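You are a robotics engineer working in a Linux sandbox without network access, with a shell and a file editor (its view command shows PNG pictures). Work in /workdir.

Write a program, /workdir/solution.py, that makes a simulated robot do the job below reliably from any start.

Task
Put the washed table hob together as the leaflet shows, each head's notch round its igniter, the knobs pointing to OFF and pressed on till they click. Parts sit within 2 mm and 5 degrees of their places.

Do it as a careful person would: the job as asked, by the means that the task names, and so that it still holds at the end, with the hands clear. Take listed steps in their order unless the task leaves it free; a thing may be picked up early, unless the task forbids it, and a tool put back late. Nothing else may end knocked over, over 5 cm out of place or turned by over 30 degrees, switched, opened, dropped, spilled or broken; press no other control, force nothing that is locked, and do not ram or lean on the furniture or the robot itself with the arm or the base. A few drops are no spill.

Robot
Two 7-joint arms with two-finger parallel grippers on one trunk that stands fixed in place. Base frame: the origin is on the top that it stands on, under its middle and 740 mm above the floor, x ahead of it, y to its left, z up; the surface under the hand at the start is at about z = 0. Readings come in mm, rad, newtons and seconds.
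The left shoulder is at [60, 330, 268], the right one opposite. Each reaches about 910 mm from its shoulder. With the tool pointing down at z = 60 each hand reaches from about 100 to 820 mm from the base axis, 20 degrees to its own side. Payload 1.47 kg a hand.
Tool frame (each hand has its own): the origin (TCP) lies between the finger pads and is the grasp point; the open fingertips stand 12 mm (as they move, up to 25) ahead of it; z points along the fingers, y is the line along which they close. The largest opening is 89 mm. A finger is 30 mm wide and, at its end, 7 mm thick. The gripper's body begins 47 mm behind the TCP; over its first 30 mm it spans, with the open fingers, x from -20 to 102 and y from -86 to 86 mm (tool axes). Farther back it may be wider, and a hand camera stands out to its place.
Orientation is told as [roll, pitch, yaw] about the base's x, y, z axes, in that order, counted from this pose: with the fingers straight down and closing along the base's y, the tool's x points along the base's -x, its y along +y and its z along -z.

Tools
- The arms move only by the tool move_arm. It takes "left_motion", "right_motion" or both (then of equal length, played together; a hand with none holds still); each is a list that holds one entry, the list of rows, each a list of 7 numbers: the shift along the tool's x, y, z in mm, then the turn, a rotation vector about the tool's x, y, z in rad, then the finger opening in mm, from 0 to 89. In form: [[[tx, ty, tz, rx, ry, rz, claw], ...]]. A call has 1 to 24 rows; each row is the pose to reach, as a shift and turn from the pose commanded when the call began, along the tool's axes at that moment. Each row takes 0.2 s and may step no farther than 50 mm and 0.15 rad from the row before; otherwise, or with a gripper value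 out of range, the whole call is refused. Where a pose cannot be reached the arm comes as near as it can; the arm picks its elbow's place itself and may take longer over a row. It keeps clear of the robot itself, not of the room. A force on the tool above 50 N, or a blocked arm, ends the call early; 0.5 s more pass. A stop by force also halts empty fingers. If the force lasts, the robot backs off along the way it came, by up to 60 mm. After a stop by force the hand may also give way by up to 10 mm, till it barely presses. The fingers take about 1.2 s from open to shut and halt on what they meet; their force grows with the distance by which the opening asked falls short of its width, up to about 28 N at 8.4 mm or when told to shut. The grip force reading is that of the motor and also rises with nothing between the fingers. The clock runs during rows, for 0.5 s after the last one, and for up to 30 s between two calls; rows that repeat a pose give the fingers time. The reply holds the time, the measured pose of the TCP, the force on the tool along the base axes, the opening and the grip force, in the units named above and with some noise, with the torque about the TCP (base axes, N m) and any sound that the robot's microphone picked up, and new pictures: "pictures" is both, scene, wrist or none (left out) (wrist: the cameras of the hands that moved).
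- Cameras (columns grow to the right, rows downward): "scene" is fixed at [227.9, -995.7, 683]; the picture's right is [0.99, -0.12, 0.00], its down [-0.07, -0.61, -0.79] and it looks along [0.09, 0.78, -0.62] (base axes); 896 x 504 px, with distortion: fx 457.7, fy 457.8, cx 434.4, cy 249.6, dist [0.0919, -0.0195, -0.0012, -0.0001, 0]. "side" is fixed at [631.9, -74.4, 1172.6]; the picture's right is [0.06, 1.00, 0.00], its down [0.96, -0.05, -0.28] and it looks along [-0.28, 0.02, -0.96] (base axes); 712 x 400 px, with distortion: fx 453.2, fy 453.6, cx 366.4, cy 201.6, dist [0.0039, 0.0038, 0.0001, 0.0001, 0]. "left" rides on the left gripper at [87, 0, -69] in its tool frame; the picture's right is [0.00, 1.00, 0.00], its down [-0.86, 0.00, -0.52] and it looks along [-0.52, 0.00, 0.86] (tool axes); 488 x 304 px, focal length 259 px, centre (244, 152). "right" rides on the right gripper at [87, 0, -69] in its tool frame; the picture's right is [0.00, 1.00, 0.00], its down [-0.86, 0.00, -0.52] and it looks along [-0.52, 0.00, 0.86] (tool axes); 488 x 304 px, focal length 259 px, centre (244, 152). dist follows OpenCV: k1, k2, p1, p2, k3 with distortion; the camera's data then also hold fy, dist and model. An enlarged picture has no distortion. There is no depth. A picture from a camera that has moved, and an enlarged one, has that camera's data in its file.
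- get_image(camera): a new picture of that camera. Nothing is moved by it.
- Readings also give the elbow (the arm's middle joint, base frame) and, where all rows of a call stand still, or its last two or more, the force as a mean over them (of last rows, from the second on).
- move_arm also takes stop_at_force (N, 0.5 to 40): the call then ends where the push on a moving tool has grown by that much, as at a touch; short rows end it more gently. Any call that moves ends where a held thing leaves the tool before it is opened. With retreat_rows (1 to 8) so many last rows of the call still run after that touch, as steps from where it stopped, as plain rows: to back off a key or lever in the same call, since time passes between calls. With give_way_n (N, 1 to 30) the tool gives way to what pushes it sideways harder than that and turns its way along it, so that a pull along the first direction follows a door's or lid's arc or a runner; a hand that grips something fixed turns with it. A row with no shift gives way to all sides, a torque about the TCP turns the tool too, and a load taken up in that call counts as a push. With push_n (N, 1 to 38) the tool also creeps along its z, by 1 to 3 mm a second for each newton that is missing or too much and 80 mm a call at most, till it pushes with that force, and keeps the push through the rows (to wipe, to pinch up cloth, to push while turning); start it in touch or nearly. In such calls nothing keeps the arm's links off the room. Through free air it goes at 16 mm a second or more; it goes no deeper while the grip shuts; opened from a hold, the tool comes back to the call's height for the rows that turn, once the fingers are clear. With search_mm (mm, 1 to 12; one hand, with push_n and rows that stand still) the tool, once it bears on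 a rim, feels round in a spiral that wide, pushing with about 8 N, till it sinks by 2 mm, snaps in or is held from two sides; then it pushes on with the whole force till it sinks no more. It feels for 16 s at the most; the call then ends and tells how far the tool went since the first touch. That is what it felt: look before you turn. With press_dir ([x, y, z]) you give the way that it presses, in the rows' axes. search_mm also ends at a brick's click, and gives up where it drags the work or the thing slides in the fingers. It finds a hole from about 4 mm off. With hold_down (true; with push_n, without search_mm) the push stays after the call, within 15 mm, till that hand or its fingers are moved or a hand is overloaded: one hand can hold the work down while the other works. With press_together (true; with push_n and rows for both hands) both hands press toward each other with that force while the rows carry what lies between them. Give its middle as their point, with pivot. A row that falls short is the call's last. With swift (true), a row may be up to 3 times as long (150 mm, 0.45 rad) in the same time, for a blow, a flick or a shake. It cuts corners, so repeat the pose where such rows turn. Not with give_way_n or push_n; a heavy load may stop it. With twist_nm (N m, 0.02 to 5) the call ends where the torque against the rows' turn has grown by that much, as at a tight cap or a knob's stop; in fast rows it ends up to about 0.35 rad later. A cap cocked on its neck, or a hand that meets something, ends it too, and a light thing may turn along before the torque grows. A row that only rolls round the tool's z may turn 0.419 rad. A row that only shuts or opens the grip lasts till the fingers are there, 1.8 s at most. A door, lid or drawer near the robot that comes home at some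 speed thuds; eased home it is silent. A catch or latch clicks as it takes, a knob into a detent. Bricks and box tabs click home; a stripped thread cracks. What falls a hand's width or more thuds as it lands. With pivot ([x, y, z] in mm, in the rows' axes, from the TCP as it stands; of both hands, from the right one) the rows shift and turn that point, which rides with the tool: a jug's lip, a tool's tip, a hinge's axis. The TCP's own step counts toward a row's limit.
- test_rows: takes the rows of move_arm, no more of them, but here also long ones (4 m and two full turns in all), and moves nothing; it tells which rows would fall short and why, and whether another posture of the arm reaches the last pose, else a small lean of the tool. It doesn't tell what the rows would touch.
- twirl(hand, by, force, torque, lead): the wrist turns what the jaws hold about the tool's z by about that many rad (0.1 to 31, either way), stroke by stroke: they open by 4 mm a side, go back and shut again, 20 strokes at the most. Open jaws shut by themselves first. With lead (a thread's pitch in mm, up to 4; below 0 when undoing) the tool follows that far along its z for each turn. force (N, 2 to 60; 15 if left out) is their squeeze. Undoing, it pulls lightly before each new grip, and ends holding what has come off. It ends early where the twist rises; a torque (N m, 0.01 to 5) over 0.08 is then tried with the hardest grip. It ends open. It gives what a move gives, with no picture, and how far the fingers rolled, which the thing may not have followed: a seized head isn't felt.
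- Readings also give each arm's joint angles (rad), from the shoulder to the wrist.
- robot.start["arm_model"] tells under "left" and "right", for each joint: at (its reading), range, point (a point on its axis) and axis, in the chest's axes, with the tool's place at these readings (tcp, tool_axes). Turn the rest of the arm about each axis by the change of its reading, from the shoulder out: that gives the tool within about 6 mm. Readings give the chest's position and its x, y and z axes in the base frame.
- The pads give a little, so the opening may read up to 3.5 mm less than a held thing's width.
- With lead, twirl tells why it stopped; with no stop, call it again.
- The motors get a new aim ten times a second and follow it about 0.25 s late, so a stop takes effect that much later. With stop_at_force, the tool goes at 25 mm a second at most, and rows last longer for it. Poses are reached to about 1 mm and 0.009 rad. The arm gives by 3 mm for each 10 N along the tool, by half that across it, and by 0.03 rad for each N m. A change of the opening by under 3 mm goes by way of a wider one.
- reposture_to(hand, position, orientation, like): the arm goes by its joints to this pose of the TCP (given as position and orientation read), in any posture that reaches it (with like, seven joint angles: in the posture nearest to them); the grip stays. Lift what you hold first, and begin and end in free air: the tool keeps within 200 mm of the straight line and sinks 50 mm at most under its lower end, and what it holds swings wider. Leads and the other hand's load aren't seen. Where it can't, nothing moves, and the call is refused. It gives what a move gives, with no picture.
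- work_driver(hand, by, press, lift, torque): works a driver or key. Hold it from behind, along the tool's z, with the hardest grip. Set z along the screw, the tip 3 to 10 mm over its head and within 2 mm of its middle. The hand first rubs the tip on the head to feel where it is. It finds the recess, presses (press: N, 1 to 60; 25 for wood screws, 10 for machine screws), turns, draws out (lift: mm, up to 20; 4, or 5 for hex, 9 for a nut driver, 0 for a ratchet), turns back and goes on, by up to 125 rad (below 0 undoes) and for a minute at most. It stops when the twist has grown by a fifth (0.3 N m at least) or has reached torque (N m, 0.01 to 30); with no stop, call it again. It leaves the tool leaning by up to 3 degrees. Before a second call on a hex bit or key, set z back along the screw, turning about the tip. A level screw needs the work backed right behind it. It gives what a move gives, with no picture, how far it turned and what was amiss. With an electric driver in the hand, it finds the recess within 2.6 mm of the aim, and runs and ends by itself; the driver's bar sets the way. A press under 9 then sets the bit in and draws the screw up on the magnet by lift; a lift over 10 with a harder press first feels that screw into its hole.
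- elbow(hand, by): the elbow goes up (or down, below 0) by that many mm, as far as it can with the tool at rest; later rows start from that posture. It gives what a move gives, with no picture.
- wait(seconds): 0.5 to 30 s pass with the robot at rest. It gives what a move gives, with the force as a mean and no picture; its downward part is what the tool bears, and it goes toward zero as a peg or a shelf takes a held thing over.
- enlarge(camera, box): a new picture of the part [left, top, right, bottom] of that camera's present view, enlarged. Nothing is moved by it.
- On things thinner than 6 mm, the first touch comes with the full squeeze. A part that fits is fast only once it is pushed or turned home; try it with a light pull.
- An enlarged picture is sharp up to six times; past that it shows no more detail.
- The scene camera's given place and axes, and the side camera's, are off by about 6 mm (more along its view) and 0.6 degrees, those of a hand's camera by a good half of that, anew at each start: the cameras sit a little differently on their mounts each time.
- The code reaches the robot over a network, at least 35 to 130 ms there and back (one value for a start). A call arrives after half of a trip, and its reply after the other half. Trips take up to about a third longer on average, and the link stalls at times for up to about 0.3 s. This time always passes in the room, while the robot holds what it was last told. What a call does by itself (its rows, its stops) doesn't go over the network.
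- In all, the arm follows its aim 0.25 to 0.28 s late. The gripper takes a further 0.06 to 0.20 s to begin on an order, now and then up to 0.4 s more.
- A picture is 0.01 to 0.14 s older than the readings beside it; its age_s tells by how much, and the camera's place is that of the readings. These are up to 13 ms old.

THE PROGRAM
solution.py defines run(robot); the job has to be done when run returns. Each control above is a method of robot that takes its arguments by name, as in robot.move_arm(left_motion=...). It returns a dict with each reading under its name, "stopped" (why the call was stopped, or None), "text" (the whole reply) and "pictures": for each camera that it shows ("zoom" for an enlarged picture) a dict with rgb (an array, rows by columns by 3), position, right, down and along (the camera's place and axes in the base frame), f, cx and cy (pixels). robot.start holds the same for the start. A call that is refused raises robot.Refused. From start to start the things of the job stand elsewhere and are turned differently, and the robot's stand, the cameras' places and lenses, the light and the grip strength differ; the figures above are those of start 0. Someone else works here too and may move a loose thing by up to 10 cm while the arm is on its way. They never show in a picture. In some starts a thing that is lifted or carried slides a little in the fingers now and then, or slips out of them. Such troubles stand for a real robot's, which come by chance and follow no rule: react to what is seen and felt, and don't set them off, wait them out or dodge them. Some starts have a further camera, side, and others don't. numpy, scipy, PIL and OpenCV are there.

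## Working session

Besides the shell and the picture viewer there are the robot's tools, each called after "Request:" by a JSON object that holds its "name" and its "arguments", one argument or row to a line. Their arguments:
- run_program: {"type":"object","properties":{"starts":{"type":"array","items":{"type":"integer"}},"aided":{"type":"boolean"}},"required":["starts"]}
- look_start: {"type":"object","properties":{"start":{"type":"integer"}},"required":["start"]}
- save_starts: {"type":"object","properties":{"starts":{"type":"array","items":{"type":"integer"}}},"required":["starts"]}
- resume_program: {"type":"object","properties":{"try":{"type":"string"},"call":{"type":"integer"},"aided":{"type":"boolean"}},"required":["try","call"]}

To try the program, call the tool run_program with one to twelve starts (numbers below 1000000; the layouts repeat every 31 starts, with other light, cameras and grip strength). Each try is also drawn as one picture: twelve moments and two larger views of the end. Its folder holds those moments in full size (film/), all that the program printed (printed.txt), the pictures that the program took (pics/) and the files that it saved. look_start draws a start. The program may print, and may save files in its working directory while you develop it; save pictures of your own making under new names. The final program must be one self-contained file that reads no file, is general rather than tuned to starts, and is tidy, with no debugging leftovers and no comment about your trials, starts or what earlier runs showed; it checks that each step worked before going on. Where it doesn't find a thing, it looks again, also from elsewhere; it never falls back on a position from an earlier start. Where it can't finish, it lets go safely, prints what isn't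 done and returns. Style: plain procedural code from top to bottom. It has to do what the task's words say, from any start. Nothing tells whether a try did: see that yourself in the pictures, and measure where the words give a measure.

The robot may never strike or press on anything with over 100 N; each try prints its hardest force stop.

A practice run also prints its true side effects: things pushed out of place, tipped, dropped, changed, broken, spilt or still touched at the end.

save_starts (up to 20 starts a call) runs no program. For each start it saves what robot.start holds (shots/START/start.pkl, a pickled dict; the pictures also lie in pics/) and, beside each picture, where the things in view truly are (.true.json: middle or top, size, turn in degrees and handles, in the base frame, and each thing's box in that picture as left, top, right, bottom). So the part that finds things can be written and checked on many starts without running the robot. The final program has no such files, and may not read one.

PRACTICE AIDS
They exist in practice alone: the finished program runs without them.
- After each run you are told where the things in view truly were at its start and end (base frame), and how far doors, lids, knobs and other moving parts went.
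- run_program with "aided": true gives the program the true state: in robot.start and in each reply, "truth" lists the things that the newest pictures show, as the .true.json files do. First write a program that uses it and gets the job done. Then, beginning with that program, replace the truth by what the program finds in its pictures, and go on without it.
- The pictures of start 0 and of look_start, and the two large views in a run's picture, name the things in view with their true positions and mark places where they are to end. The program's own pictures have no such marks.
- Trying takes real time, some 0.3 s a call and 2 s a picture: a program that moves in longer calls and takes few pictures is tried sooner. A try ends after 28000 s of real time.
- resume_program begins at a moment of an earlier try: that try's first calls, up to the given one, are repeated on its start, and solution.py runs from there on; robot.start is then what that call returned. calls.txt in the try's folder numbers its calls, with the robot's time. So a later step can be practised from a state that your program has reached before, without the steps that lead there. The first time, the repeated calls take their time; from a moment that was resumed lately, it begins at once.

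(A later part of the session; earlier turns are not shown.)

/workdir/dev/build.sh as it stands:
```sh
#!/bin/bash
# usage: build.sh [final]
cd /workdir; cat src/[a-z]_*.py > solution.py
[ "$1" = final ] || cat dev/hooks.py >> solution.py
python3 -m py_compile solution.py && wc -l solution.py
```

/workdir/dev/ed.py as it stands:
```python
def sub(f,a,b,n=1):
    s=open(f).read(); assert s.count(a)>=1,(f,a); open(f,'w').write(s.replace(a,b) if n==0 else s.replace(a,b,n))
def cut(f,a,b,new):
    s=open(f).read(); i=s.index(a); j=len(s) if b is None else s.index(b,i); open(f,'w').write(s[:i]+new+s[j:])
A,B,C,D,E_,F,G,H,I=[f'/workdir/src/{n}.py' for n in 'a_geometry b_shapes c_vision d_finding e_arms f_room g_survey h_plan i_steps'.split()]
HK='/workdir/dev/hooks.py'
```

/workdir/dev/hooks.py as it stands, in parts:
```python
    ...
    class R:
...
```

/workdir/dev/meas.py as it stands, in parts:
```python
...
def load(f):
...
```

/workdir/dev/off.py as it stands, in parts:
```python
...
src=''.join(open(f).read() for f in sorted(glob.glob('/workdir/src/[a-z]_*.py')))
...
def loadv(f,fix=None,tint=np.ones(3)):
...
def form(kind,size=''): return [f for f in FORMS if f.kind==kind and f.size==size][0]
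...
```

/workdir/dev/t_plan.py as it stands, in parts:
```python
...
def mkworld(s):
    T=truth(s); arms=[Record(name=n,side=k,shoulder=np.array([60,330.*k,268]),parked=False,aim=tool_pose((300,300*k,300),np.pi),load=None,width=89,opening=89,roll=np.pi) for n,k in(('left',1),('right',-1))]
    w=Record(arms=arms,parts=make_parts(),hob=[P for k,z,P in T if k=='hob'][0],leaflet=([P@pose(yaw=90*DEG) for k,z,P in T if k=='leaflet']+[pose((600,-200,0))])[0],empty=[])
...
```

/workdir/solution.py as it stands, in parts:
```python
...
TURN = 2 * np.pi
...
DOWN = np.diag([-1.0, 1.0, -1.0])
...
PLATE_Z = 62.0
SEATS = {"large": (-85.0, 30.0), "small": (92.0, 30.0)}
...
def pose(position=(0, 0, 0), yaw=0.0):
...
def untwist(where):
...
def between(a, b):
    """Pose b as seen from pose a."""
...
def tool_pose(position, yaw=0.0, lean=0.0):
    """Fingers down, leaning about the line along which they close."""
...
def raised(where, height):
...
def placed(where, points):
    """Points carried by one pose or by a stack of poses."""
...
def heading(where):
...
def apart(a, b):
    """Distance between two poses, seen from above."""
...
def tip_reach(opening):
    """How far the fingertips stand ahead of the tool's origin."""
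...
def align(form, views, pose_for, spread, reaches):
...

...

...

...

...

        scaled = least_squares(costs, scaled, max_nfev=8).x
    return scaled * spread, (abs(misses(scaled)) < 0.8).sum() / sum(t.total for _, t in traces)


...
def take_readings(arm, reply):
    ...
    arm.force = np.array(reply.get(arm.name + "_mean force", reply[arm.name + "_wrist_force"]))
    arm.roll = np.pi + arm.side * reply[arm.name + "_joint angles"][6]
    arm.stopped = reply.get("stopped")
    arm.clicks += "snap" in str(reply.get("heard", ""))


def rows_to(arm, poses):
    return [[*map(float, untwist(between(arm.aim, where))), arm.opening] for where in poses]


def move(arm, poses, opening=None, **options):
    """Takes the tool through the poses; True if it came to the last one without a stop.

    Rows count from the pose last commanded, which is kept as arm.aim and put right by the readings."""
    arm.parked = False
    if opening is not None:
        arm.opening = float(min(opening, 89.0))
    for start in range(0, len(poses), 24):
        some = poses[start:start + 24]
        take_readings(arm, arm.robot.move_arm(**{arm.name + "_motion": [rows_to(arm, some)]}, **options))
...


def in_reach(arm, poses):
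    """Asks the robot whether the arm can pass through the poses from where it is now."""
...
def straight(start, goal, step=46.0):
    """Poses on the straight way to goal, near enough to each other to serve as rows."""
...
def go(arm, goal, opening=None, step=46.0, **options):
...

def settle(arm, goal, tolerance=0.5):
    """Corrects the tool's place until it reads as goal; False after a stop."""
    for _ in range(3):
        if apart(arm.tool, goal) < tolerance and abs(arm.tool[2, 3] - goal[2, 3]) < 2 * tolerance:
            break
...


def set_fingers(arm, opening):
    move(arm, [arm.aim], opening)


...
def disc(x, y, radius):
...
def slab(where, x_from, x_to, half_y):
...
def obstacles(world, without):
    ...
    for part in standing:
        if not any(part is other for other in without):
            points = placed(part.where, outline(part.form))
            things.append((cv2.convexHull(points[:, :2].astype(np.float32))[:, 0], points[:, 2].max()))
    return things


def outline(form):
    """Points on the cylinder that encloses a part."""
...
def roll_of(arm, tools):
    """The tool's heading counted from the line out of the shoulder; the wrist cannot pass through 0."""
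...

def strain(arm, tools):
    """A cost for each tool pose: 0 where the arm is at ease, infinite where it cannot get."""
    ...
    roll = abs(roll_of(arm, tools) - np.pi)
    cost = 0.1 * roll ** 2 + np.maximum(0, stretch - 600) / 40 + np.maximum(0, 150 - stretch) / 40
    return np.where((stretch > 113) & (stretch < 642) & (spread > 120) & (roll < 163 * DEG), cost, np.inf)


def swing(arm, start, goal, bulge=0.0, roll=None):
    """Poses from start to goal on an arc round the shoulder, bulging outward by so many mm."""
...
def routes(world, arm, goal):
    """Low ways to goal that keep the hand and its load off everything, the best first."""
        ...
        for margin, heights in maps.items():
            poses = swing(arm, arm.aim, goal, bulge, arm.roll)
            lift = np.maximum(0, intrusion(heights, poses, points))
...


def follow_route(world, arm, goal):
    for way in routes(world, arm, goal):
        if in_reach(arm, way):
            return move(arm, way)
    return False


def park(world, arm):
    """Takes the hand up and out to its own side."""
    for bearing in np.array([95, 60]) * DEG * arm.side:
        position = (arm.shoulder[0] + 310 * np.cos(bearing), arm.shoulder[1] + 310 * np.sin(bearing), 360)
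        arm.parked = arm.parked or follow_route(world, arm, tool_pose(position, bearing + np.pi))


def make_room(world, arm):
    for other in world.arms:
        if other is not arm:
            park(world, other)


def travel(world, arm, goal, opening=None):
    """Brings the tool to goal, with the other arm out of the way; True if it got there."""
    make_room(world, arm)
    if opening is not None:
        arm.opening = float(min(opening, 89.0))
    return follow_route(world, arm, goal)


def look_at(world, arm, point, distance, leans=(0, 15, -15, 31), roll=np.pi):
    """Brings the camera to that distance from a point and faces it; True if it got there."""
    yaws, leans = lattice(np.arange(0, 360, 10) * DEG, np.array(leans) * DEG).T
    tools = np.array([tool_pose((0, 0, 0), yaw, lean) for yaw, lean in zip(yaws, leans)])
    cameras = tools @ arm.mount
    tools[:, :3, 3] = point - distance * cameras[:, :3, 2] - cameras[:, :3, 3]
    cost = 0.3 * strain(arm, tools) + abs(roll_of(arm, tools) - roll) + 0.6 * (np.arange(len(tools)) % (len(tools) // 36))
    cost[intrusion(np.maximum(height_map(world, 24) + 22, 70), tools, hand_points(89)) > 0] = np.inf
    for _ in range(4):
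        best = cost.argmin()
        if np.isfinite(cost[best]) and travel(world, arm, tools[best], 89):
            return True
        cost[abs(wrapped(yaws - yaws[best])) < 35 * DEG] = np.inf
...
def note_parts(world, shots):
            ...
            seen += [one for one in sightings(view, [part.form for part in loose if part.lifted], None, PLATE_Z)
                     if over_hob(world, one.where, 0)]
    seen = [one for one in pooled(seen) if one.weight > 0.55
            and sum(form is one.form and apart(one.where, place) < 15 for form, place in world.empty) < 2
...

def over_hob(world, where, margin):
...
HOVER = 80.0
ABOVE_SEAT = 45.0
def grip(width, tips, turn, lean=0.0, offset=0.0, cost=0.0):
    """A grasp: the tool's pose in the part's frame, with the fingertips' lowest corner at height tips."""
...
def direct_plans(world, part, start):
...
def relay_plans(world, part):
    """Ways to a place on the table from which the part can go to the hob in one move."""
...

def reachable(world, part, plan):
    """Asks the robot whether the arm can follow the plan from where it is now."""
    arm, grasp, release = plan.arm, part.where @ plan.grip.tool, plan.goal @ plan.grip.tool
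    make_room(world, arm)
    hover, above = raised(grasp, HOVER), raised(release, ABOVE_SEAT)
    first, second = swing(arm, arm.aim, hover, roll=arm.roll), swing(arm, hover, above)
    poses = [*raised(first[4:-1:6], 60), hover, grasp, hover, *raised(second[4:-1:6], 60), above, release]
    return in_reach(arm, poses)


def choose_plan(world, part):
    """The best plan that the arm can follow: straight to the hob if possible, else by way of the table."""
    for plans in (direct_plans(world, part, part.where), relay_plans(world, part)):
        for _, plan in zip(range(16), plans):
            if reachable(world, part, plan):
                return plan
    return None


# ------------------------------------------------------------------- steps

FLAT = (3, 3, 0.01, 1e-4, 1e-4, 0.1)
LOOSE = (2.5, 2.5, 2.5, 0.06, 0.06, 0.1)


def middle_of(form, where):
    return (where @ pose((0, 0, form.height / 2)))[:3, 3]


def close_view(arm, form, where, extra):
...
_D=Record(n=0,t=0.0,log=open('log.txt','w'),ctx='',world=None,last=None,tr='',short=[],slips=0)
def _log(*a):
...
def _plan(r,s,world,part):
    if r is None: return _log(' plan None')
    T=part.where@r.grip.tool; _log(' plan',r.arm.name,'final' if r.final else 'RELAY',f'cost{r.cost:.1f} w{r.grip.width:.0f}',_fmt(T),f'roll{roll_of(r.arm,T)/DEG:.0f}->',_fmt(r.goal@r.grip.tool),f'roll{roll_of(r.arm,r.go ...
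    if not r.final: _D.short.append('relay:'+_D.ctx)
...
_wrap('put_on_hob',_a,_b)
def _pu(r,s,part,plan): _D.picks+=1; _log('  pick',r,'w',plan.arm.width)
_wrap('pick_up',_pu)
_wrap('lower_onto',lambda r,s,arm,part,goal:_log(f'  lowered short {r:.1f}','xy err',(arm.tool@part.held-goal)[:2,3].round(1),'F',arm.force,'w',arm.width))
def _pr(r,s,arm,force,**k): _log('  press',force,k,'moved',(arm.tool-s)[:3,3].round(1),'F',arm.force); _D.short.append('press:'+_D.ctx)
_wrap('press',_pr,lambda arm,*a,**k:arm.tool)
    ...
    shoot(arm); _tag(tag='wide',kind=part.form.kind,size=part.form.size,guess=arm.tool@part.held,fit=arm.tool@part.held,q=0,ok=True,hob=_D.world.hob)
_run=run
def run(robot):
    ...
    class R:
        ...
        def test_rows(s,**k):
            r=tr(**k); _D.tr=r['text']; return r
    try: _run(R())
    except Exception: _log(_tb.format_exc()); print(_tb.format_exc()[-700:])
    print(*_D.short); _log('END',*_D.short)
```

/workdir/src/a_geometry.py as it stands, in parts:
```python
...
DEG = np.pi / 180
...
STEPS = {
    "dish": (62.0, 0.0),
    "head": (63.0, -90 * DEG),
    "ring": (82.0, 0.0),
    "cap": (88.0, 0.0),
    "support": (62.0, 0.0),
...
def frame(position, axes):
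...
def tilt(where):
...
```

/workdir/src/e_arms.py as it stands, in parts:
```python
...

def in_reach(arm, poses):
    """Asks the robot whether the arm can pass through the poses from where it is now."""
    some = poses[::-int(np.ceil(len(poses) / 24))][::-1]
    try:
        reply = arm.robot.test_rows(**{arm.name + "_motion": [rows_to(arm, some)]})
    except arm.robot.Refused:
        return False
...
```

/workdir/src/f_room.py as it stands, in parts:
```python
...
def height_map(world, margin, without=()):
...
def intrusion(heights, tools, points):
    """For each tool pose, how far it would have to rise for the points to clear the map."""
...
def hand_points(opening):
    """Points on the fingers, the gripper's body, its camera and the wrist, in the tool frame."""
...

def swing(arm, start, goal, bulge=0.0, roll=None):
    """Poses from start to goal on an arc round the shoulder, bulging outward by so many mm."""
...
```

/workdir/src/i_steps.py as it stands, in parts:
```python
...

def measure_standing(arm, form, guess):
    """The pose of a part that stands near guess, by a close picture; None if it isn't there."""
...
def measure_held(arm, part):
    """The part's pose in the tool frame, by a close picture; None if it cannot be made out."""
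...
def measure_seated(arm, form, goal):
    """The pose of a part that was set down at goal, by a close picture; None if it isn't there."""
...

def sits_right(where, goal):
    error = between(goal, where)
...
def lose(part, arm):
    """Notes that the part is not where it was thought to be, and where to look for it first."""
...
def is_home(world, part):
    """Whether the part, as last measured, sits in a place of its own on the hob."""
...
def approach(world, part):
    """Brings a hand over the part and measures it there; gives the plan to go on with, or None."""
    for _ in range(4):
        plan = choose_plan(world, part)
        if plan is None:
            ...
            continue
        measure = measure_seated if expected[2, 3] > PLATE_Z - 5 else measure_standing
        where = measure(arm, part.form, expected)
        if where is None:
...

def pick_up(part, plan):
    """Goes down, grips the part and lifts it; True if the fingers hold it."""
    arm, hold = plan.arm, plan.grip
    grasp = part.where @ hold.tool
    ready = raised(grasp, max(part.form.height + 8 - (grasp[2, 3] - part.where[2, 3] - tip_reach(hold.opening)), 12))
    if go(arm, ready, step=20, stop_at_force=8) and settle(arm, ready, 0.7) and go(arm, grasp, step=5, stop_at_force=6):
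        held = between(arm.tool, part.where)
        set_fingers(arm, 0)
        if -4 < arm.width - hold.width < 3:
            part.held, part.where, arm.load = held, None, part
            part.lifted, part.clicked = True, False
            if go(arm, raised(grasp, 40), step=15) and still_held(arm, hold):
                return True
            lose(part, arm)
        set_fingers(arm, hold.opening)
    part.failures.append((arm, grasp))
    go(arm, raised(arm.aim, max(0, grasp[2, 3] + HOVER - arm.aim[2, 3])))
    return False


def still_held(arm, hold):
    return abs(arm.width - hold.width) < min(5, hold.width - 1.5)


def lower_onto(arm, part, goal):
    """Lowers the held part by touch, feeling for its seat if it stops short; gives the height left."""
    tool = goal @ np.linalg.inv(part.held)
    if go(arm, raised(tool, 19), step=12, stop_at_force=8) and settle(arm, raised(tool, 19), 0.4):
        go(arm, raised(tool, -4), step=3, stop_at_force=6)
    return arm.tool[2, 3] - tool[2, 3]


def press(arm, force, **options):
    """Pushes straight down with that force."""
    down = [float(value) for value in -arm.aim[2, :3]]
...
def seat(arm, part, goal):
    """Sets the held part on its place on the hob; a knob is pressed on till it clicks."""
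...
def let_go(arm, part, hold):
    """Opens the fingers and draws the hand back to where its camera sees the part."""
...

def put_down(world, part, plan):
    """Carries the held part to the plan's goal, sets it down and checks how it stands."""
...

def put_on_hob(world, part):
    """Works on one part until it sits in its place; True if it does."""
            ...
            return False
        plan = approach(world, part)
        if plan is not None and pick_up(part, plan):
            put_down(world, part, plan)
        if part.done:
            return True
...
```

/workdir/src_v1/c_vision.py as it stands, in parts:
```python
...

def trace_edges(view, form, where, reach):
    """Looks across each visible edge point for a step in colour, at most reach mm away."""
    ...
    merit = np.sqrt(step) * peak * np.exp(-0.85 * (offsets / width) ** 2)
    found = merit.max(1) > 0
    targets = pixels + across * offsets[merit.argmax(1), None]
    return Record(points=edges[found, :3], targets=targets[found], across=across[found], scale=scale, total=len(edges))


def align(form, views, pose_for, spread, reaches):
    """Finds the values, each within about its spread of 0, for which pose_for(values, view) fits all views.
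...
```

```bash
cd /workdir/dev; cat > t_bias.py <<'E'
from off import *
import off
V=[]
for f in sorted(glob.glob('/workdir/runs/01[12]_start*/s*.pkl')):
    e=pickle.load(open(f,'rb'))['extra']
    if e and e['tag'] in('standing','seated') and e['q']>0.6 and tilt(e['fit'])<3*DEG: V.append(loadv(f))
import inspect
code=src[src.index('def trace_edges'):src.index('def align')]
def variant(expr):
    c=code.replace('''    found = merit.max(1) > 0
    targets = pixels + across * offsets[merit.argmax(1), None]''',f'''    found = merit.max(1) > 0
    lin={expr}
    slope=np.linalg.norm(lin[:, 4:] - lin[:, :-4], axis=2)
    near=abs(offsets[None]-offsets[merit.argmax(1), None])<=1.0
    targets = pixels + across * offsets[(slope*near).argmax(1), None]''')
    exec(c,off.__dict__)
for expr in ('level','profile','np.maximum(profile,0)**1.6'):
    variant(expr); R={}
    for v in V:
        e=v.extra; F=form(e['kind'],e['size']); z=0 if e['tag']=='standing' else STEPS[F.kind][0]
        if e['tag']=='standing' and e['guess'][2,3]>5: continue
        P,q=fit(F,[v],e['fit'],(5,5,5,.06,.06,.1),(1.5,1,.7,.5)); R.setdefault((F.kind,F.size[:1],e['tag']),[]).append((P[2,3]-z,q))
    print(expr)
    for k in sorted(R): a=np.array(R[k]); print('  ',*k,len(a),'z',a[:,0].mean().round(2),'+-',a[:,0].std().round(2),'q',a[:,1].mean().round(2))
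E
python3 t_bias.py
```

```text
level
   cap l seated 2 z 0.15 +- 0.02 q 0.96
   cap l standing 2 z -0.35 +- 0.09 q 0.93
   cap s seated 1 z -0.38 +- 0.0 q 0.88
   cap s standing 1 z 0.38 +- 0.0 q 0.96
   dish l seated 7 z -0.44 +- 0.27 q 0.78
   dish l standing 7 z -0.4 +- 0.34 q 0.89
   dish s seated 5 z -0.81 +- 0.45 q 0.78
   dish s standing 6 z -0.88 +- 0.53 q 0.92
   head l seated 3 z -0.02 +- 1.05 q 0.88
   head l standing 5 z 0.1 +- 0.28 q 0.88
   head s seated 4 z 0.96 +- 0.65 q 0.83
   head s standing 4 z 0.59 +- 0.51 q 0.82
   knob  seated 1 z 0.29 +- 0.0 q 0.8
   knob  standing 6 z -0.22 +- 0.49 q 0.79
   ring l seated 2 z -1.24 +- 0.38 q 0.75
   ring l standing 3 z -0.97 +- 0.39 q 0.86
   ring s seated 2 z 0.12 +- 0.09 q 0.91
   ring s standing 2 z -0.2 +- 0.17 q 0.95
   support l seated 1 z 0.01 +- 0.0 q 0.76
   support l standing 1 z 0.36 +- 0.0 q 0.75
   support s seated 1 z -0.05 +- 0.0 q 0.67
   support s standing 1 z 0.18 +- 0.0 q 0.8
profile
   cap l seated 2 z 0.15 +- 0.01 q 0.94
   cap l standing 2 z -0.11 +- 0.01 q 0.92
   cap s seated 1 z -0.32 +- 0.0 q 0.75
   cap s standing 1 z 0.54 +- 0.0 q 0.96
   dish l seated 7 z -0.15 +- 0.21 q 0.8
   dish l standing 7 z -0.14 +- 0.28 q 0.91
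   dish s seated 5 z -0.42 +- 0.36 q 0.82
   dish s standing 6 z -0.57 +- 0.41 q 0.92
   head l seated 3 z -0.31 +- 0.99 q 0.85
   head l standing 5 z -0.27 +- 0.24 q 0.8
   head s seated 4 z 0.4 +- 0.69 q 0.78
   head s standing 4 z 0.08 +- 0.39 q 0.79
   knob  seated 1 z 0.89 +- 0.0 q 0.77
   knob  standing 6 z 0.33 +- 0.39 q 0.75
   ring l seated 2 z -0.67 +- 0.25 q 0.86
   ring l standing 3 z -0.49 +- 0.29 q 0.89
   ring s seated 2 z 0.23 +- 0.07 q 0.92
   ring s standing 2 z 0.03 +- 0.18 q 0.96
   support l seated 1 z 0.49 +- 0.0 q 0.73
   support l standing 1 z 0.65 +- 0.0 q 0.78
   support s seated 1 z 0.72 +- 0.0 q 0.64
   support s standing 1 z 0.64 +- 0.0 q 0.8
np.maximum(profile,0)**1.6
   cap l seated 2 z 0.21 +- 0.04 q 0.95
   cap l standing 2 z 0.14 +- 0.1 q 0.92
   cap s seated 1 z -0.17 +- 0.0 q 0.72
   cap s standing 1 z 0.54 +- 0.0 q 0.94
   dish l seated 7 z 0.06 +- 0.19 q 0.83
   dish l standing 7 z 0.05 +- 0.24 q 0.89
   dish s seated 5 z -0.17 +- 0.33 q 0.82
   dish s standing 6 z -0.38 +- 0.36 q 0.91
   head l seated 3 z -0.49 +- 0.84 q 0.83
   head l standing 5 z -0.52 +- 0.27 q 0.78
   head s seated 4 z -0.12 +- 0.88 q 0.71
   head s standing 4 z -0.27 +- 0.31 q 0.79
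   knob  seated 1 z 1.34 +- 0.0 q 0.71
   knob  standing 6 z 0.79 +- 0.37 q 0.72
   ring l seated 2 z -0.54 +- 0.15 q 0.87
   ring l standing 3 z -0.39 +- 0.25 q 0.87
   ring s seated 2 z 0.26 +- 0.07 q 0.94
   ring s standing 2 z 0.17 +- 0.14 q 0.96
   support l seated 1 z 0.8 +- 0.0 q 0.71
   support l standing 1 z 0.91 +- 0.0 q 0.82
   support s seated 1 z 1.11 +- 0.0 q 0.63
   support s standing 1 z 0.88 +- 0.0 q 0.82
```

```bash
cd /workdir; python3 - <<'E'
exec(open('/workdir/dev/ed.py').read())
# vision: locate edges on plain intensities, quality needs enough points
sub(C,'''    targets = pixels + across * offsets[merit.argmax(1), None]
''','''    slope = np.linalg.norm(profile[:, 4:] - profile[:, :-4], axis=2)
    steepest = (slope * (abs(offsets - offsets[merit.argmax(1), None]) <= 1.0)).argmax(1)
    targets = pixels + across * offsets[steepest, None]
''')
sub(C,'.sum() / sum(t.total for _, t in traces)','.sum() / max(sum(t.total for _, t in traces), 45)')

# arms
cut(E_,'def rows_to(','def move(','''def rows_to(arm, poses):
    """Rows for the poses, their turns counted on past half a turn."""
    rows, turn = [], np.zeros(3)
    for where in poses:
        shift, short_way = np.split(untwist(between(arm.aim, where)), 2)
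        long_way = short_way * (1 - TURN / max(np.linalg.norm(short_way), 1e-6))
        turn = min(short_way, long_way, key=lambda way: np.linalg.norm(way - turn))
        rows.append([*map(float, shift), *map(float, turn), arm.opening])
    return rows


''')
sub(E_,'''    for start in range(0, len(poses), 24):
        some = poses[start:start + 24]''','''    for start in range(0, len(poses), 22):
        some = poses[start:start + 22]''')
cut(E_,'def settle(','def set_fingers(','''def descend(arm, goal, stages, held=np.eye(4)):
    """Goes down to goal in stages (height left, step), each taking out the error that the one before left.

    The error is taken at the held pose.  False after a touch."""
    for height, step in stages:
        arm.aim = pose((arm.tool @ held - arm.aim @ held)[:3, 3]) @ arm.aim
        if not move(arm, straight(arm.aim, raised(goal, height), step), stop_at_force=6):
            return False
    return True


''')
sub(E_,'''    arm.stopped = reply.get("stopped")''','''    arm.joints = reply[arm.name + "_joint angles"]
    arm.stopped = reply.get("stopped")''')
sub(E_,'''    arm.roll = np.pi + arm.side * reply[arm.name + "_joint angles"][6]
''','')
sub(F,'bulge, arm.roll)','bulge, wrist_roll(arm))')
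sub(H,'roll=arm.roll)','roll=wrist_roll(arm))')
sub(F,'def strain(','''def wrist_roll(arm):
    return np.pi + arm.side * arm.joints[6]


def strain(''')
sub(F,'''np.maximum(0, 150 - stretch) / 40
''','''np.maximum(0, 150 - stretch) / 40
    cost += np.maximum(0, 300 - np.hypot(flange[..., 0], flange[..., 1] + 2 * arm.shoulder[1])) / 60
''')
cut(F,'def follow_route(','def look_at(','''def follow_route(world, arm, goal):
    for _, way in zip(range(3), routes(world, arm, goal)):
        if in_reach(arm, way):
            return move(arm, way)
    return False


def reposture(arm, goal):
    """Rises clear of everything and goes to goal by the joints, into an untwisted posture; True if it did."""
    go(arm, raised(arm.aim, max(0, 340 - arm.aim[2, 3])))
    x, y = goal[:2, 3] - arm.shoulder[:2]
    joints = [-arm.side * np.arctan2(y, x), -0.4, 0, 2.2, 0, 1.3, arm.side * (roll_of(arm, goal) - np.pi)]
    if arm.tool[2, 3] < 200:
        return False
    try:
        take_readings(arm, arm.robot.reposture_to(
            hand=arm.name, position=goal[:3, 3].tolist(), like=[float(angle) for angle in joints],
            orientation=Rotation.from_matrix(goal[:3, :3] @ DOWN).as_euler("xyz").tolist()))
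    except arm.robot.Refused:
        return False
    arm.aim = arm.tool
    return apart(arm.tool, goal) < 15


def park(world, arm):
    """Takes the hand up and out to its own side and untwists the arm; True if it is there."""
    if not arm.parked:
        goal = tool_pose(arm.shoulder + (0, 310 * arm.side, 92), -90 * DEG * arm.side)
        arrived = follow_route(world, arm, goal)
        arm.parked = (arrived and abs(arm.joints[2]) < 0.9) or reposture(arm, goal) or arrived
    return arm.parked


def make_room(world, arm):
    return all(park(world, other) for other in world.arms if other is not arm)


def travel(world, arm, goal, opening=None):
    """Brings the tool to goal, with the other arm out of the way; True if it got there."""
    if opening is not None:
        arm.opening = float(min(opening, 89.0))
    return make_room(world, arm) and follow_route(world, arm, goal)


''')
sub(F,'for _ in range(4):\n        best','for _ in range(3):\n        best')
sub(F,'''        if not any(part is other for other in without):
            points = placed(part.where, outline(part.form))
''','''        if any(part is other for other in without):
            continue
        if part.done and part.form.kind == "support":
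            things.append((disc(*part.where[:2, 3], part.form.radius), PLATE_Z + 15))
            things += [(slab(part.where @ pose(yaw=angle), -part.form.radius, part.form.radius, 3),
                        PLATE_Z + part.form.height) for angle in (45 * DEG, 135 * DEG)]
        else:
            points = placed(part.where, outline(part.form))
''')

# planning
cut(H,'def reachable(',None,'''def reachable(world, part, plan):
    """Asks the robot whether the arm can follow the plan from where it is now."""
    arm, grasp, release = plan.arm, part.where @ plan.grip.tool, plan.goal @ plan.grip.tool
    if not make_room(world, arm):
        return False
    hover, above = raised(grasp, HOVER), raised(release, ABOVE_SEAT)
    first, second = swing(arm, arm.aim, hover, roll=wrist_roll(arm)), swing(arm, hover, above)
    poses = [*raised(first[3:-1:5], 40), hover, grasp, hover, *raised(second[3:-1:5], 20), above, release]
    return in_reach(arm, poses)


def choose_plan(world, part):
    """The best plan that an arm can follow: straight to the hob if possible, else by way of the table."""
    for plans in (direct_plans(world, part, part.where), relay_plans(world, part)):
        refused = []
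        for plan in plans:
            if len(refused) == 6:
                break
            if not any(plan.arm is other.arm and apart(plan.goal, other.goal) < 20
                       and abs(heading(between(plan.grip.tool, other.grip.tool))) < 20 * DEG for other in refused):
                if reachable(world, part, plan):
                    return plan
                if not refused and not plan.arm.parked and park(world, plan.arm) and reachable(world, part, plan):
                    return plan
                refused.append(plan)
    return None


''')

# survey
sub(G,'''                     if over_hob(world, one.where, 0)]''','''                     if over_hob(world, one.where, 0)
                     and all(apart(one.where, world.hob @ pose((*spot, 0))) > 14 for spot in SEATS.values())]''')

# steps
cut(I,'def pick_up(','def still_held(','''def pick_up(part, plan):
    """Goes down, grips the part and lifts it; True if the fingers hold it."""
    arm, hold = plan.arm, plan.grip
    grasp = part.where @ hold.tool
    clear = max(part.form.height + 6 - (grasp[2, 3] - part.where[2, 3] - tip_reach(hold.opening)), 12)
    if descend(arm, grasp, ((clear, 20), (4, 5), (0, 4))):
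        held = between(arm.tool, part.where)
        set_fingers(arm, 0)
        if -4 < arm.width - hold.width < 3:
            part.origin, part.held, part.where, arm.load = part.where, held, None, part
            part.lifted, part.clicked = True, False
            go(arm, raised(grasp, 40), step=15)
            if still_held(arm, hold):
                return True
            lose(part, arm)
        set_fingers(arm, hold.opening)
    part.failures.append((arm, grasp))
    go(arm, raised(arm.aim, max(0, grasp[2, 3] + HOVER - arm.aim[2, 3])))
    return False


''')
cut(I,'def lower_onto(','def press(','''def lower_onto(arm, part, goal):
    """Lowers the held part till it touches; gives the height that it then lacks to goal."""
    tool = goal @ np.linalg.inv(part.held)
    descend(arm, tool, ((22, 12), (10, 4), (3.5, 2.5), (-4, 2.5)), part.held)
    if not arm.stopped:
        go(arm, raised(arm.aim, min(0, 3 - (arm.tool @ part.held)[2, 3])), step=4, stop_at_force=6)
    return arm.tool[2, 3] - tool[2, 3]


''')
cut(I,'def put_down(','def put_on_hob(','''def carry(world, part, plan, goal):
    """Takes the held part over goal and measures it in the fingers; True if it can be set down there."""
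    arm = plan.arm
    if not travel(world, arm, raised(goal @ plan.grip.tool, ABOVE_SEAT)):
        return False
    for rise in (0, 25):
        if rise:
            go(arm, raised(arm.aim, rise))
        held = measure_held(arm, part) if still_held(arm, plan.grip) else None
        if held is not None:
            part.held, tool = held, goal @ np.linalg.inv(held)
            return tilt(between(tool, arm.aim)) < 4 * DEG or in_reach(arm, [raised(tool, 22), tool])
    return False


def put_down(world, part, plan):
    """Sets the held part down at the plan's goal, or else where it came from, and checks how it stands."""
    arm, hold, goal = plan.arm, plan.grip, plan.goal
    arrived = carry(world, part, plan, goal)
    if not arrived and still_held(arm, hold):
        part.failures.append((arm, part.origin @ hold.tool))
        goal = part.origin
        if not travel(world, arm, raised(goal @ hold.tool, ABOVE_SEAT)):
            goal = raised(arm.aim @ part.held, -30)
    if not still_held(arm, hold):
        return lose(part, arm)
    if arrived and plan.final:
        seat(arm, part, goal)
    else:
        lower_onto(arm, part, goal)
    let_go(arm, part, hold)
    where = measure(arm, part.form, goal if arrived else part.where)
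    if where is None:
        part.failures.append((arm, goal @ hold.tool))
    else:
        part.where = where
        part.done = is_home(world, part)


''')
sub(I,'''        measure = measure_seated if expected[2, 3] > PLATE_Z - 5 else measure_standing
''','')
sub(I,'def sits_right(','''def measure(arm, form, guess):
    if guess[2, 3] > 8:
        return measure_seated(arm, form, guess)
    return measure_standing(arm, form, pose(guess[:3, 3] * (1, 1, 0), heading(guess)))


def sits_right(''')
sub(I,'''        plan = approach(world, part)
''','''        plan = approach(world, part)
        if plan is None and part.where is not None and not part.done and part.stuck > 1:
            return False
''') if 0 else None
sub(HK,"_log(' plan',r.arm.name,","_log(' plan',r.arm.name,'j',np.round(r.arm.joints,1).tolist(),")
sub(HK,"_log('  pick',r,'w',plan.arm.width)","_log('  pick',r,'w',plan.arm.width,'j',np.round(plan.arm.joints,1).tolist())")
sub(HK,"'F',arm.force,'w',arm.width))\ndef _pr","'F',arm.force,'w',arm.width,'j',np.round(arm.joints,1).tolist()))\ndef _pr")
sub(HK,"_run=run","def _rp(r,s,arm,goal): _log('  reposture',arm.name,r,s,np.round(arm.joints,1).tolist()); _D.short.append('repost')\n_wrap('reposture',_rp,lambda arm,goal:np.round(arm.joints,1).tolist())\n_run=run")
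sub(HK,"r=tr(**k); _D.tr=r['text']; return r","r=tr(**k); _D.tr=r['text']; _D.bad+='every row is in' not in _D.tr\n            if _D.bad>120: raise RuntimeError('too many refusals')\n            return r")
sub(HK,"tr='',","tr='',bad=0,")
sub(HK,"print(*_D.short);","print(*_D.short[:40],'refusals',_D.bad);")
E
sed -n '/^def lower_onto/,/^def press/p' src/i_steps.py; dev/build.sh; python3 -m pyflakes solution.py 2>/dev/null | head; cd dev; timeout 500 python3 t_plan.py 0 1 7 2>&1 | tail -12 | cut -c1-300
```

```text
def lower_onto(arm, part, goal):
    """Lowers the held part till it touches; gives the height that it then lacks to goal."""
    tool = goal @ np.linalg.inv(part.held)
    descend(arm, tool, ((22, 12), (10, 4), (3.5, 2.5), (-4, 2.5)), part.held)
    if not arm.stopped:
        go(arm, raised(arm.aim, min(0, 3 - (arm.tool @ part.held)[2, 3])), step=4, stop_at_force=6)
    return arm.tool[2, 3] - tool[2, 3]


def press(arm, force, **options):
1458 solution.py
Traceback (most recent call last):
  File "/workdir/dev/t_plan.py", line 19, in <module>
    way=route(w,a,raised(pl.goal@pl.grip.tool,ABOVE_SEAT)); top=max((T@p.held)[2,3] for T in way) if way else -1; a.load=None; p.held=None
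        ^^^^^
NameError: name 'route' is not defined. Did you mean: 'routes'?
```

```bash
cd /workdir/dev; sed -i 's/way=route(w,a,\(raised(pl.goal@pl.grip.tool,ABOVE_SEAT)\))/way=next(routes(w,a,\1),None)/' t_plan.py; cat t_plan.py | head -14; sed -i 's/roll=np.pi/joints=[0]*7/' t_plan.py; timeout 500 python3 t_plan.py 1 2>&1 | tail -12 | cut -c1-400
```

```text
from off import *
def mkworld(s):
    T=truth(s); arms=[Record(name=n,side=k,shoulder=np.array([60,330.*k,268]),parked=False,aim=tool_pose((300,300*k,300),np.pi),load=None,width=89,opening=89,roll=np.pi) for n,k in(('left',1),('right',-1))]
    w=Record(arms=arms,parts=make_parts(),hob=[P for k,z,P in T if k=='hob'][0],leaflet=([P@pose(yaw=90*DEG) for k,z,P in T if k=='leaflet']+[pose((600,-200,0))])[0],empty=[])
    for k,z,P in T:
        for p in w.parts:
            if p.where is None and p.form.kind==k and p.form.size==z: p.where=P; break
    ys=[p.where[1,3] for p in w.parts if p.where is not None]; w.table=(min(ys),max(ys)); return w
if __name__=='__main__':
  for s in (map(int,sys.argv[1:]) if sys.argv[1:] else range(31)):
    w=mkworld(s); out=[]; t=time.time()
    for p in w.parts:
        if p.where is None: continue
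        for leg in range(2):
1 5s RELAY Shead[481, -153] r lean19 c3.8 top84; knob[7, 114] l lean0 c2.8 top-1; knob[54, -522] r lean10 c3.6 top110;
```

```bash
cd /workdir/dev; sed -n 14,30p t_plan.py; cat > t_dbg.py <<'E'
from t_plan import *
w=mkworld(1); p=[p for p in w.parts if p.where is not None and abs(p.where[0,3]-7)<3][0]
for pl in direct_plans(w,p,p.where)[:6]:
    a=pl.arm; T=p.where@pl.grip.tool; G=pl.goal@pl.grip.tool
    print(a.name,round(pl.cost,2),T[:3,3].round(),round(heading(T)/DEG),round(roll_of(a,T)/DEG),G[:3,3].round(),round(heading(G)/DEG),round(roll_of(a,G)/DEG))
    for bulge in (0,50,110):
        P=swing(a,raised(T,40),raised(G,45),bulge); H=np.maximum(height_map(w,0,[p])+22,70)
        print('  ',bulge,intrusion(H,P,hand_points(20)).round()[:12],np.isfinite(strain(a,P)).all())
E
python3 t_dbg.py
```

```text
        for leg in range(2):
            pl=(direct_plans(w,p,p.where) or [next(relay_plans(w,p),None)])[0]
            nm=p.form.size[:1].upper()+p.form.kind
            if pl is None: out.append(f'NOPLAN {nm} {p.where[:2,3]}'); p.where=open_goals(w,p)[0]; break
            a=pl.arm; G=p.where@pl.grip.tool; a.aim=raised(G,40); a.roll=roll_of(a,G); a.width=pl.grip.width; a.opening=0; a.load=p; p.held=np.linalg.inv(pl.grip.tool); w0=p.where; p.where=None
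            way=next(routes(w,a,raised(pl.goal@pl.grip.tool,ABOVE_SEAT)),None); top=max((T@p.held)[2,3] for T in way) if way else -1; a.load=None; p.held=None
            lean=(np.pi-tilt(G))/DEG
            if not pl.final or lean>1 or pl.cost>2.5 or top>165 or top<0: out.append(f"{'' if pl.final else 'RELAY '}{nm}{w0[:2,3].astype(int).tolist()} {a.name[0]} lean{lean:.0f} c{pl.cost:.1f} top{top:.0f};")
            p.where=pl.goal
            if pl.final: break
        p.done=True
    print(s,f'{time.time()-t:.0f}s',*out,flush=True)
left 2.84 [  7. 114.  40.] -13 91 [ 196. -115.  105.] 180 253
   0 [  15.   12.    9.    6. 1891. 1888. 1885. 1882. 1880. 1919. 1893. 1890.] True
   50 [  15.   12.    9. 1898. 1919. 1953. 1950. 1947. 1944. 1895. 1893. 1871.] True
   110 [  15.   12. 1896. 1949. 1955. 1953. 1950. 1901. 1898. 1877.  -13.  -16.] True
left 2.88 [  7. 114.  40.] 167 271 [ 196. -115.  105.] 0 73
   0 [  15.   11.    8. 1892. 1889. 1905. 1902. 1898. 1895. 1892. 1875. 1867.] True
   50 [  15.   11.   11. 1911. 1954. 1951. 1948. 1944. 1919. 1873. 1870.  -20.] True
   110 [  15.   11. 1914. 1957. 1954. 1951. 1883. 1854.  -11.  -14.  -17.  -20.] True
right 3.22 [  7. 114.  40.] -13 250 [ 196. -115.  105.] 180 122
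   0 [ 15.  11.   8.   5.   2.  -1.   2.  -2. -11. -14. -17. -20.] True
   50 [ 15.  11.   8.   5.   2.  -1.  -4.  -8. -11. -14. -17. -20.] True
   110 [ 15.  11.   8.   5.   2.  -1.  -4.  -8. -11. -14. -17. -20.] True
right 3.88 [  7. 114.  40.] 167 70 [ 196. -115.  105.] 0 302
   0 [ 15.  12.   9.   6.   3.   1.  -2.  -5.  -8. -11. -13. -16.] True
   50 [ 15.  12.   9.   6.   3.   1.  -2.  -5.  -8. -11. -13. -16.] True
   110 [ 15.  12.   9.   6.   3.   1.  -2.  -5.  -8. -11. -13. -16.] True
left 5.21 [  7. 114.  27.] -58 46 [ 196. -115.   92.] 135 208
   0 [  28.   25.   22. 1907. 1904. 1906. 1917. 1938. 1893. 1890. 1887. 1885.] True
   50 [  28.   25. 1910. 1912. 1923. 1966. 1963. 1960. 1922. 1909. 1892. 1885.] True
   110 [  28.   25. 1910. 1969. 1969. 1966. 1963. 1938. 1898.    3.    0.   -3.] True
left 5.33 [  7. 114.  27.] -73 31 [ 196. -115.   92.] 120 193
   0 [  28.   25.   22. 1907. 1904. 1920. 1917. 1914. 1922. 1890. 1887. 1885.] True
   50 [  28.   25. 1884. 1907. 1947. 1966. 1963. 1960. 1922. 1890. 1887. 1885.] True
   110 [  28.   25. 1910. 1969. 1969. 1966. 1963. 1896. 1893.    3.    0.   -3.] True
```

```bash
cd /workdir; python3 - <<'E'
exec(open('/workdir/dev/ed.py').read())
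cut(F,'def swing(','def reposture(','''def swing(arm, start, goal, outward, forward, roll):
    """Poses from start to goal on an arc round the shoulder, bulging outward and forward by so many mm."""
    ends = []
    for tool in (start, goal):
        x, y = tool[:2, 3] - arm.shoulder[:2]
        bearing, yaw = np.arctan2(y, x), heading(tool)
        yaw += TURN * round(((roll_of(arm, tool) if ends else roll) + bearing - yaw) / TURN)
        lean = Rotation.from_matrix(pose(yaw=-yaw)[:3, :3] @ tool[:3, :3] @ DOWN).as_rotvec()
        ends.append(np.r_[np.hypot(x, y), bearing, tool[2, 3], yaw, lean])
    change = ends[1] - ends[0]
    length = np.linalg.norm([change[0], change[1] * max(ends[0][0], ends[1][0]), change[2]])
    length += 2 * np.hypot(outward, forward)
    poses = []
    for share in np.linspace(0, 1, int(np.ceil(max(length / 34, np.linalg.norm(change[3:]) / 0.135, 1))) + 1):
        radius, bearing, z, yaw, *lean = ends[0] + change * share
        bulge = 1 - abs(2 * share - 1) ** 3
        x, y = arm.shoulder[:2] + (radius + outward * bulge) * np.array([np.cos(bearing), np.sin(bearing)])
        poses.append(pose((x + forward * bulge, y, z), yaw) @ frame((0, 0, 0), Rotation.from_rotvec(lean).as_matrix() @ DOWN))
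    return np.array(poses)


def with_load(opening, form, held):
    return np.vstack([hand_points(opening), placed(held, outline(form))])


def routes(world, arm, start, goal, points, roll, without=()):
    """Low ways from start to goal that keep the tool's points off everything, the best first."""
    maps = {margin: np.maximum(height_map(world, margin, without) + 22, 70) for margin in (24, 9, 0)}
    ways = []
    for outward, forward in ((0, 0), (-50, 0), (50, 0), (-110, 0), (110, 0), (0, 80), (0, 160)):
        level, choices = swing(arm, start, goal, outward, forward, roll), []
        if (outward or forward) and not np.isfinite(strain(arm, level[1:-1])).all():
            continue
        for margin, heights in maps.items():
            lift = np.maximum(0, intrusion(heights, level, points))
            distance = abs(np.arange(len(lift))[:, None] - np.arange(len(lift)))
            lift = (lift[None] - 28 * np.maximum(distance - 1, 0)).max(1)
            if lift.max() < 320:
                cost = lift.max() + lift.mean() + 0.3 * (abs(outward) + forward) + 8 * (24 - margin)
                choices.append((cost, [raised(where, height) for where, height in zip(level, lift)]))
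        ways += sorted(choices, key=lambda choice: choice[0])[:1]
    for _, poses in sorted(ways, key=lambda way: way[0]):
        way = [start]
        for where in (*poses, goal):
            if not np.allclose(where, way[-1], atol=1e-3):
                way += straight(way[-1], where)
        yield way[1:] + [goal]


def follow_route(world, arm, goal):
    opening = max(arm.width, arm.opening)
    points = hand_points(opening) if arm.load is None else with_load(opening, arm.load.form, arm.load.held)
    for _, way in zip(range(3), routes(world, arm, arm.aim, goal, points, wrist_roll(arm))):
        if in_reach(arm, way):
            return move(arm, way)
    return False


''')
cut(H,'''    hover, above = raised(grasp''','def choose_plan','''    hover, above = raised(grasp, HOVER), raised(release, ABOVE_SEAT)
    loaded = with_load(plan.grip.width, part.form, np.linalg.inv(plan.grip.tool))
    first = next(routes(world, arm, arm.aim, hover, hand_points(plan.grip.opening), wrist_roll(arm)), None)
    second = next(routes(world, arm, hover, above, loaded, roll_of(arm, hover), [part]), None)
    return bool(first and second) and in_reach(arm, [*thinned(first, 11), grasp, *thinned(second, 11), release])


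''')
sub(E_,'''def in_reach(''','''def thinned(poses, count):
    """At most so many of the poses, the last among them."""
    return poses[::-int(np.ceil(len(poses) / count))][::-1]


def in_reach(''')
sub(E_,'''    some = poses[::-int(np.ceil(len(poses) / 24))][::-1]
''','')
sub(E_,'[rows_to(arm, some)]})\n    except','[rows_to(arm, thinned(poses, 24))]})\n    except')
s=open('/workdir/dev/t_plan.py').read()
s=s.replace("next(routes(w,a,raised(pl.goal@pl.grip.tool,ABOVE_SEAT)),None)","next(routes(w,a,a.aim,raised(pl.goal@pl.grip.tool,ABOVE_SEAT),with_load(a.width,p.form,p.held),a.roll),None)")
open('/workdir/dev/t_plan.py','w').write(s)
E
dev/build.sh; cd dev; (timeout 550 python3 t_plan.py $(seq 0 15) > /tmp/p1.txt &  timeout 550 python3 t_plan.py $(seq 16 30) > /tmp/p2.txt; wait); cat /tmp/p1.txt /tmp/p2.txt | cut -c1-260
```

```text
1466 solution.py
0 4s Scap[214, 364] l lean19 c1.0 top133;
1 5s RELAY Shead[481, -153] r lean19 c3.8 top84; knob[7, 114] l lean0 c2.8 top142; knob[54, -522] r lean10 c3.6 top110;
2 4s Shead[322, 266] r lean10 c2.6 top113; Sring[217, -349] r lean19 c1.7 top127; Scap[187, 339] l lean19 c1.4 top133;
3 4s Sring[78, -243] r lean27 c2.6 top127; Lcap[316, -387] r lean19 c1.4 top133;
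4 4s Lring[167, 299] l lean27 c1.7 top127;
5 4s Lhead[233, -419] r lean10 c1.2 top108; Shead[194, 340] l lean27 c5.0 top108; Scap[100, 181] l lean19 c1.4 top133;
6 5s Shead[422, 740] l lean0 c2.7 top108; Sring[105, -38] r lean27 c2.5 top130; Lcap[582, -149] l lean10 c0.7 top133;
7 5s RELAY Shead[624, 22] r lean19 c2.0 top78; Lcap[604, -525] r lean19 c1.2 top143; Scap[155, 195] l lean19 c2.1 top133;
8 4s Shead[533, 290] l lean0 c2.7 top108; Lcap[153, -506] r lean10 c0.6 top133; knob[112, 229] l lean27 c4.4 top110;
9 4s Shead[530, 63] r lean0 c2.6 top108; Sring[136, -430] r lean19 c1.3 top127; Scap[50, 220] l lean27 c1.7 top133;
10 4s Lhead[543, -477] r lean19 c4.2 top108; Shead[373, 289] l lean10 c2.0 top108; Scap[243, 233] l lean10 c0.7 top133;
11 4s Lhead[303, -307] l lean19 c2.2 top108; Sring[300, -219] r lean10 c0.6 top127; Lcap[585, -294] r lean19 c1.2 top133;
12 4s Shead[496, 301] l lean10 c2.5 top108; Sring[119, -409] r lean27 c2.3 top127; Scap[380, 479] l lean10 c0.6 top133;
13 4s Shead[482, 288] r lean19 c3.5 top108; Lring[599, 40] r lean10 c1.6 top127; Scap[14, -137] r lean10 c1.6 top133; knob[517, -280] r lean0 c5.1 top142;
14 4s Lring[631, 155] l lean19 c2.4 top127; Sring[160, -402] r lean19 c1.5 top127;
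15 4s Shead[544, 295] l lean19 c4.0 top108; knob[688, 122] l lean19 c4.2 top110; knob[637, -416] r lean27 c4.1 top142;
16 4s Lcap[703, -272] r lean19 c2.1 top133; knob[126, -223] r lean19 c4.6 top110;
17 4s Lhead[440, -519] r lean0 c3.8 top108; Scap[87, 132] l lean10 c0.7 top133;
18 4s Lhead[215, -376] r lean19 c3.2 top108;
19 4s Lhead[168, -253] r lean19 c2.2 top108; Lring[113, 232] l lean27 c2.4 top127; Sring[173, -337] r lean27 c1.5 top127;
20 4s Lhead[249, -301] r lean10 c0.7 top108; Shead[612, 340] l lean19 c5.3 top112; Lring[35, 161] l lean19 c1.1 top127; knob[639, -204] r lean10 c4.3 top143;
21 4s Lring[594, 549] l lean10 c0.7 top127; Scap[94, 491] l lean10 c1.0 top133; knob[691, -103] r lean19 c5.4 top143;
22 4s Lhead[214, -363] r lean19 c2.2 top108; Shead[435, 482] l lean10 c2.5 top108; Scap[133, 504] l lean10 c0.6 top133;
23 4s Shead[174, 500] l lean10 c2.4 top111;
24 5s Sring[230, -290] r lean10 c1.1 top127;
25 5s Shead[621, 69] r lean0 c4.0 top156; Scap[95, 222] l lean27 c1.9 top133; knob[527, -502] r lean10 c3.9 top145;
26 5s Ldish[188, 311] r lean0 c2.6 top107; Lhead[190, -430] r lean19 c2.4 top108; Shead[241, 459] l lean0 c2.7 top111; Sring[41, -146] r lean10 c1.1 top127;
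27 5s Lhead[117, 93] l lean0 c3.0 top108; Shead[612, 502] l lean10 c2.9 top108; Sring[622, -51] r lean19 c1.6 top127; Lcap[146, -54] l lean10 c0.9 top133;
28 4s Lhead[520, -273] r lean19 c2.2 top108; Shead[200, 312] l lean19 c3.8 top109; Lring[190, 392] l lean19 c1.2 top127; Lcap[529, -367] r lean19 c1.0 top133; knob[567, 320] l lean10 c4.6 top142; knob[201, -285] r lean19 c3.3 top110;
29 4s Sdish[187, -368] l lean0 c4.1 top109; Sring[79, -457] r lean19 c1.2 top127; Scap[197, 301] l lean19 c1.2 top133;
30 4s Lhead[-4, -440] r lean19 c2.2 top108; Shead[405, 223] l lean10 c2.3 top108; Lring[216, 268] l lean10 c0.9 top127; Scap[84, 186] l lean19 c1.5 top133; knob[154, -589] r lean10 c3.6 top110;
```

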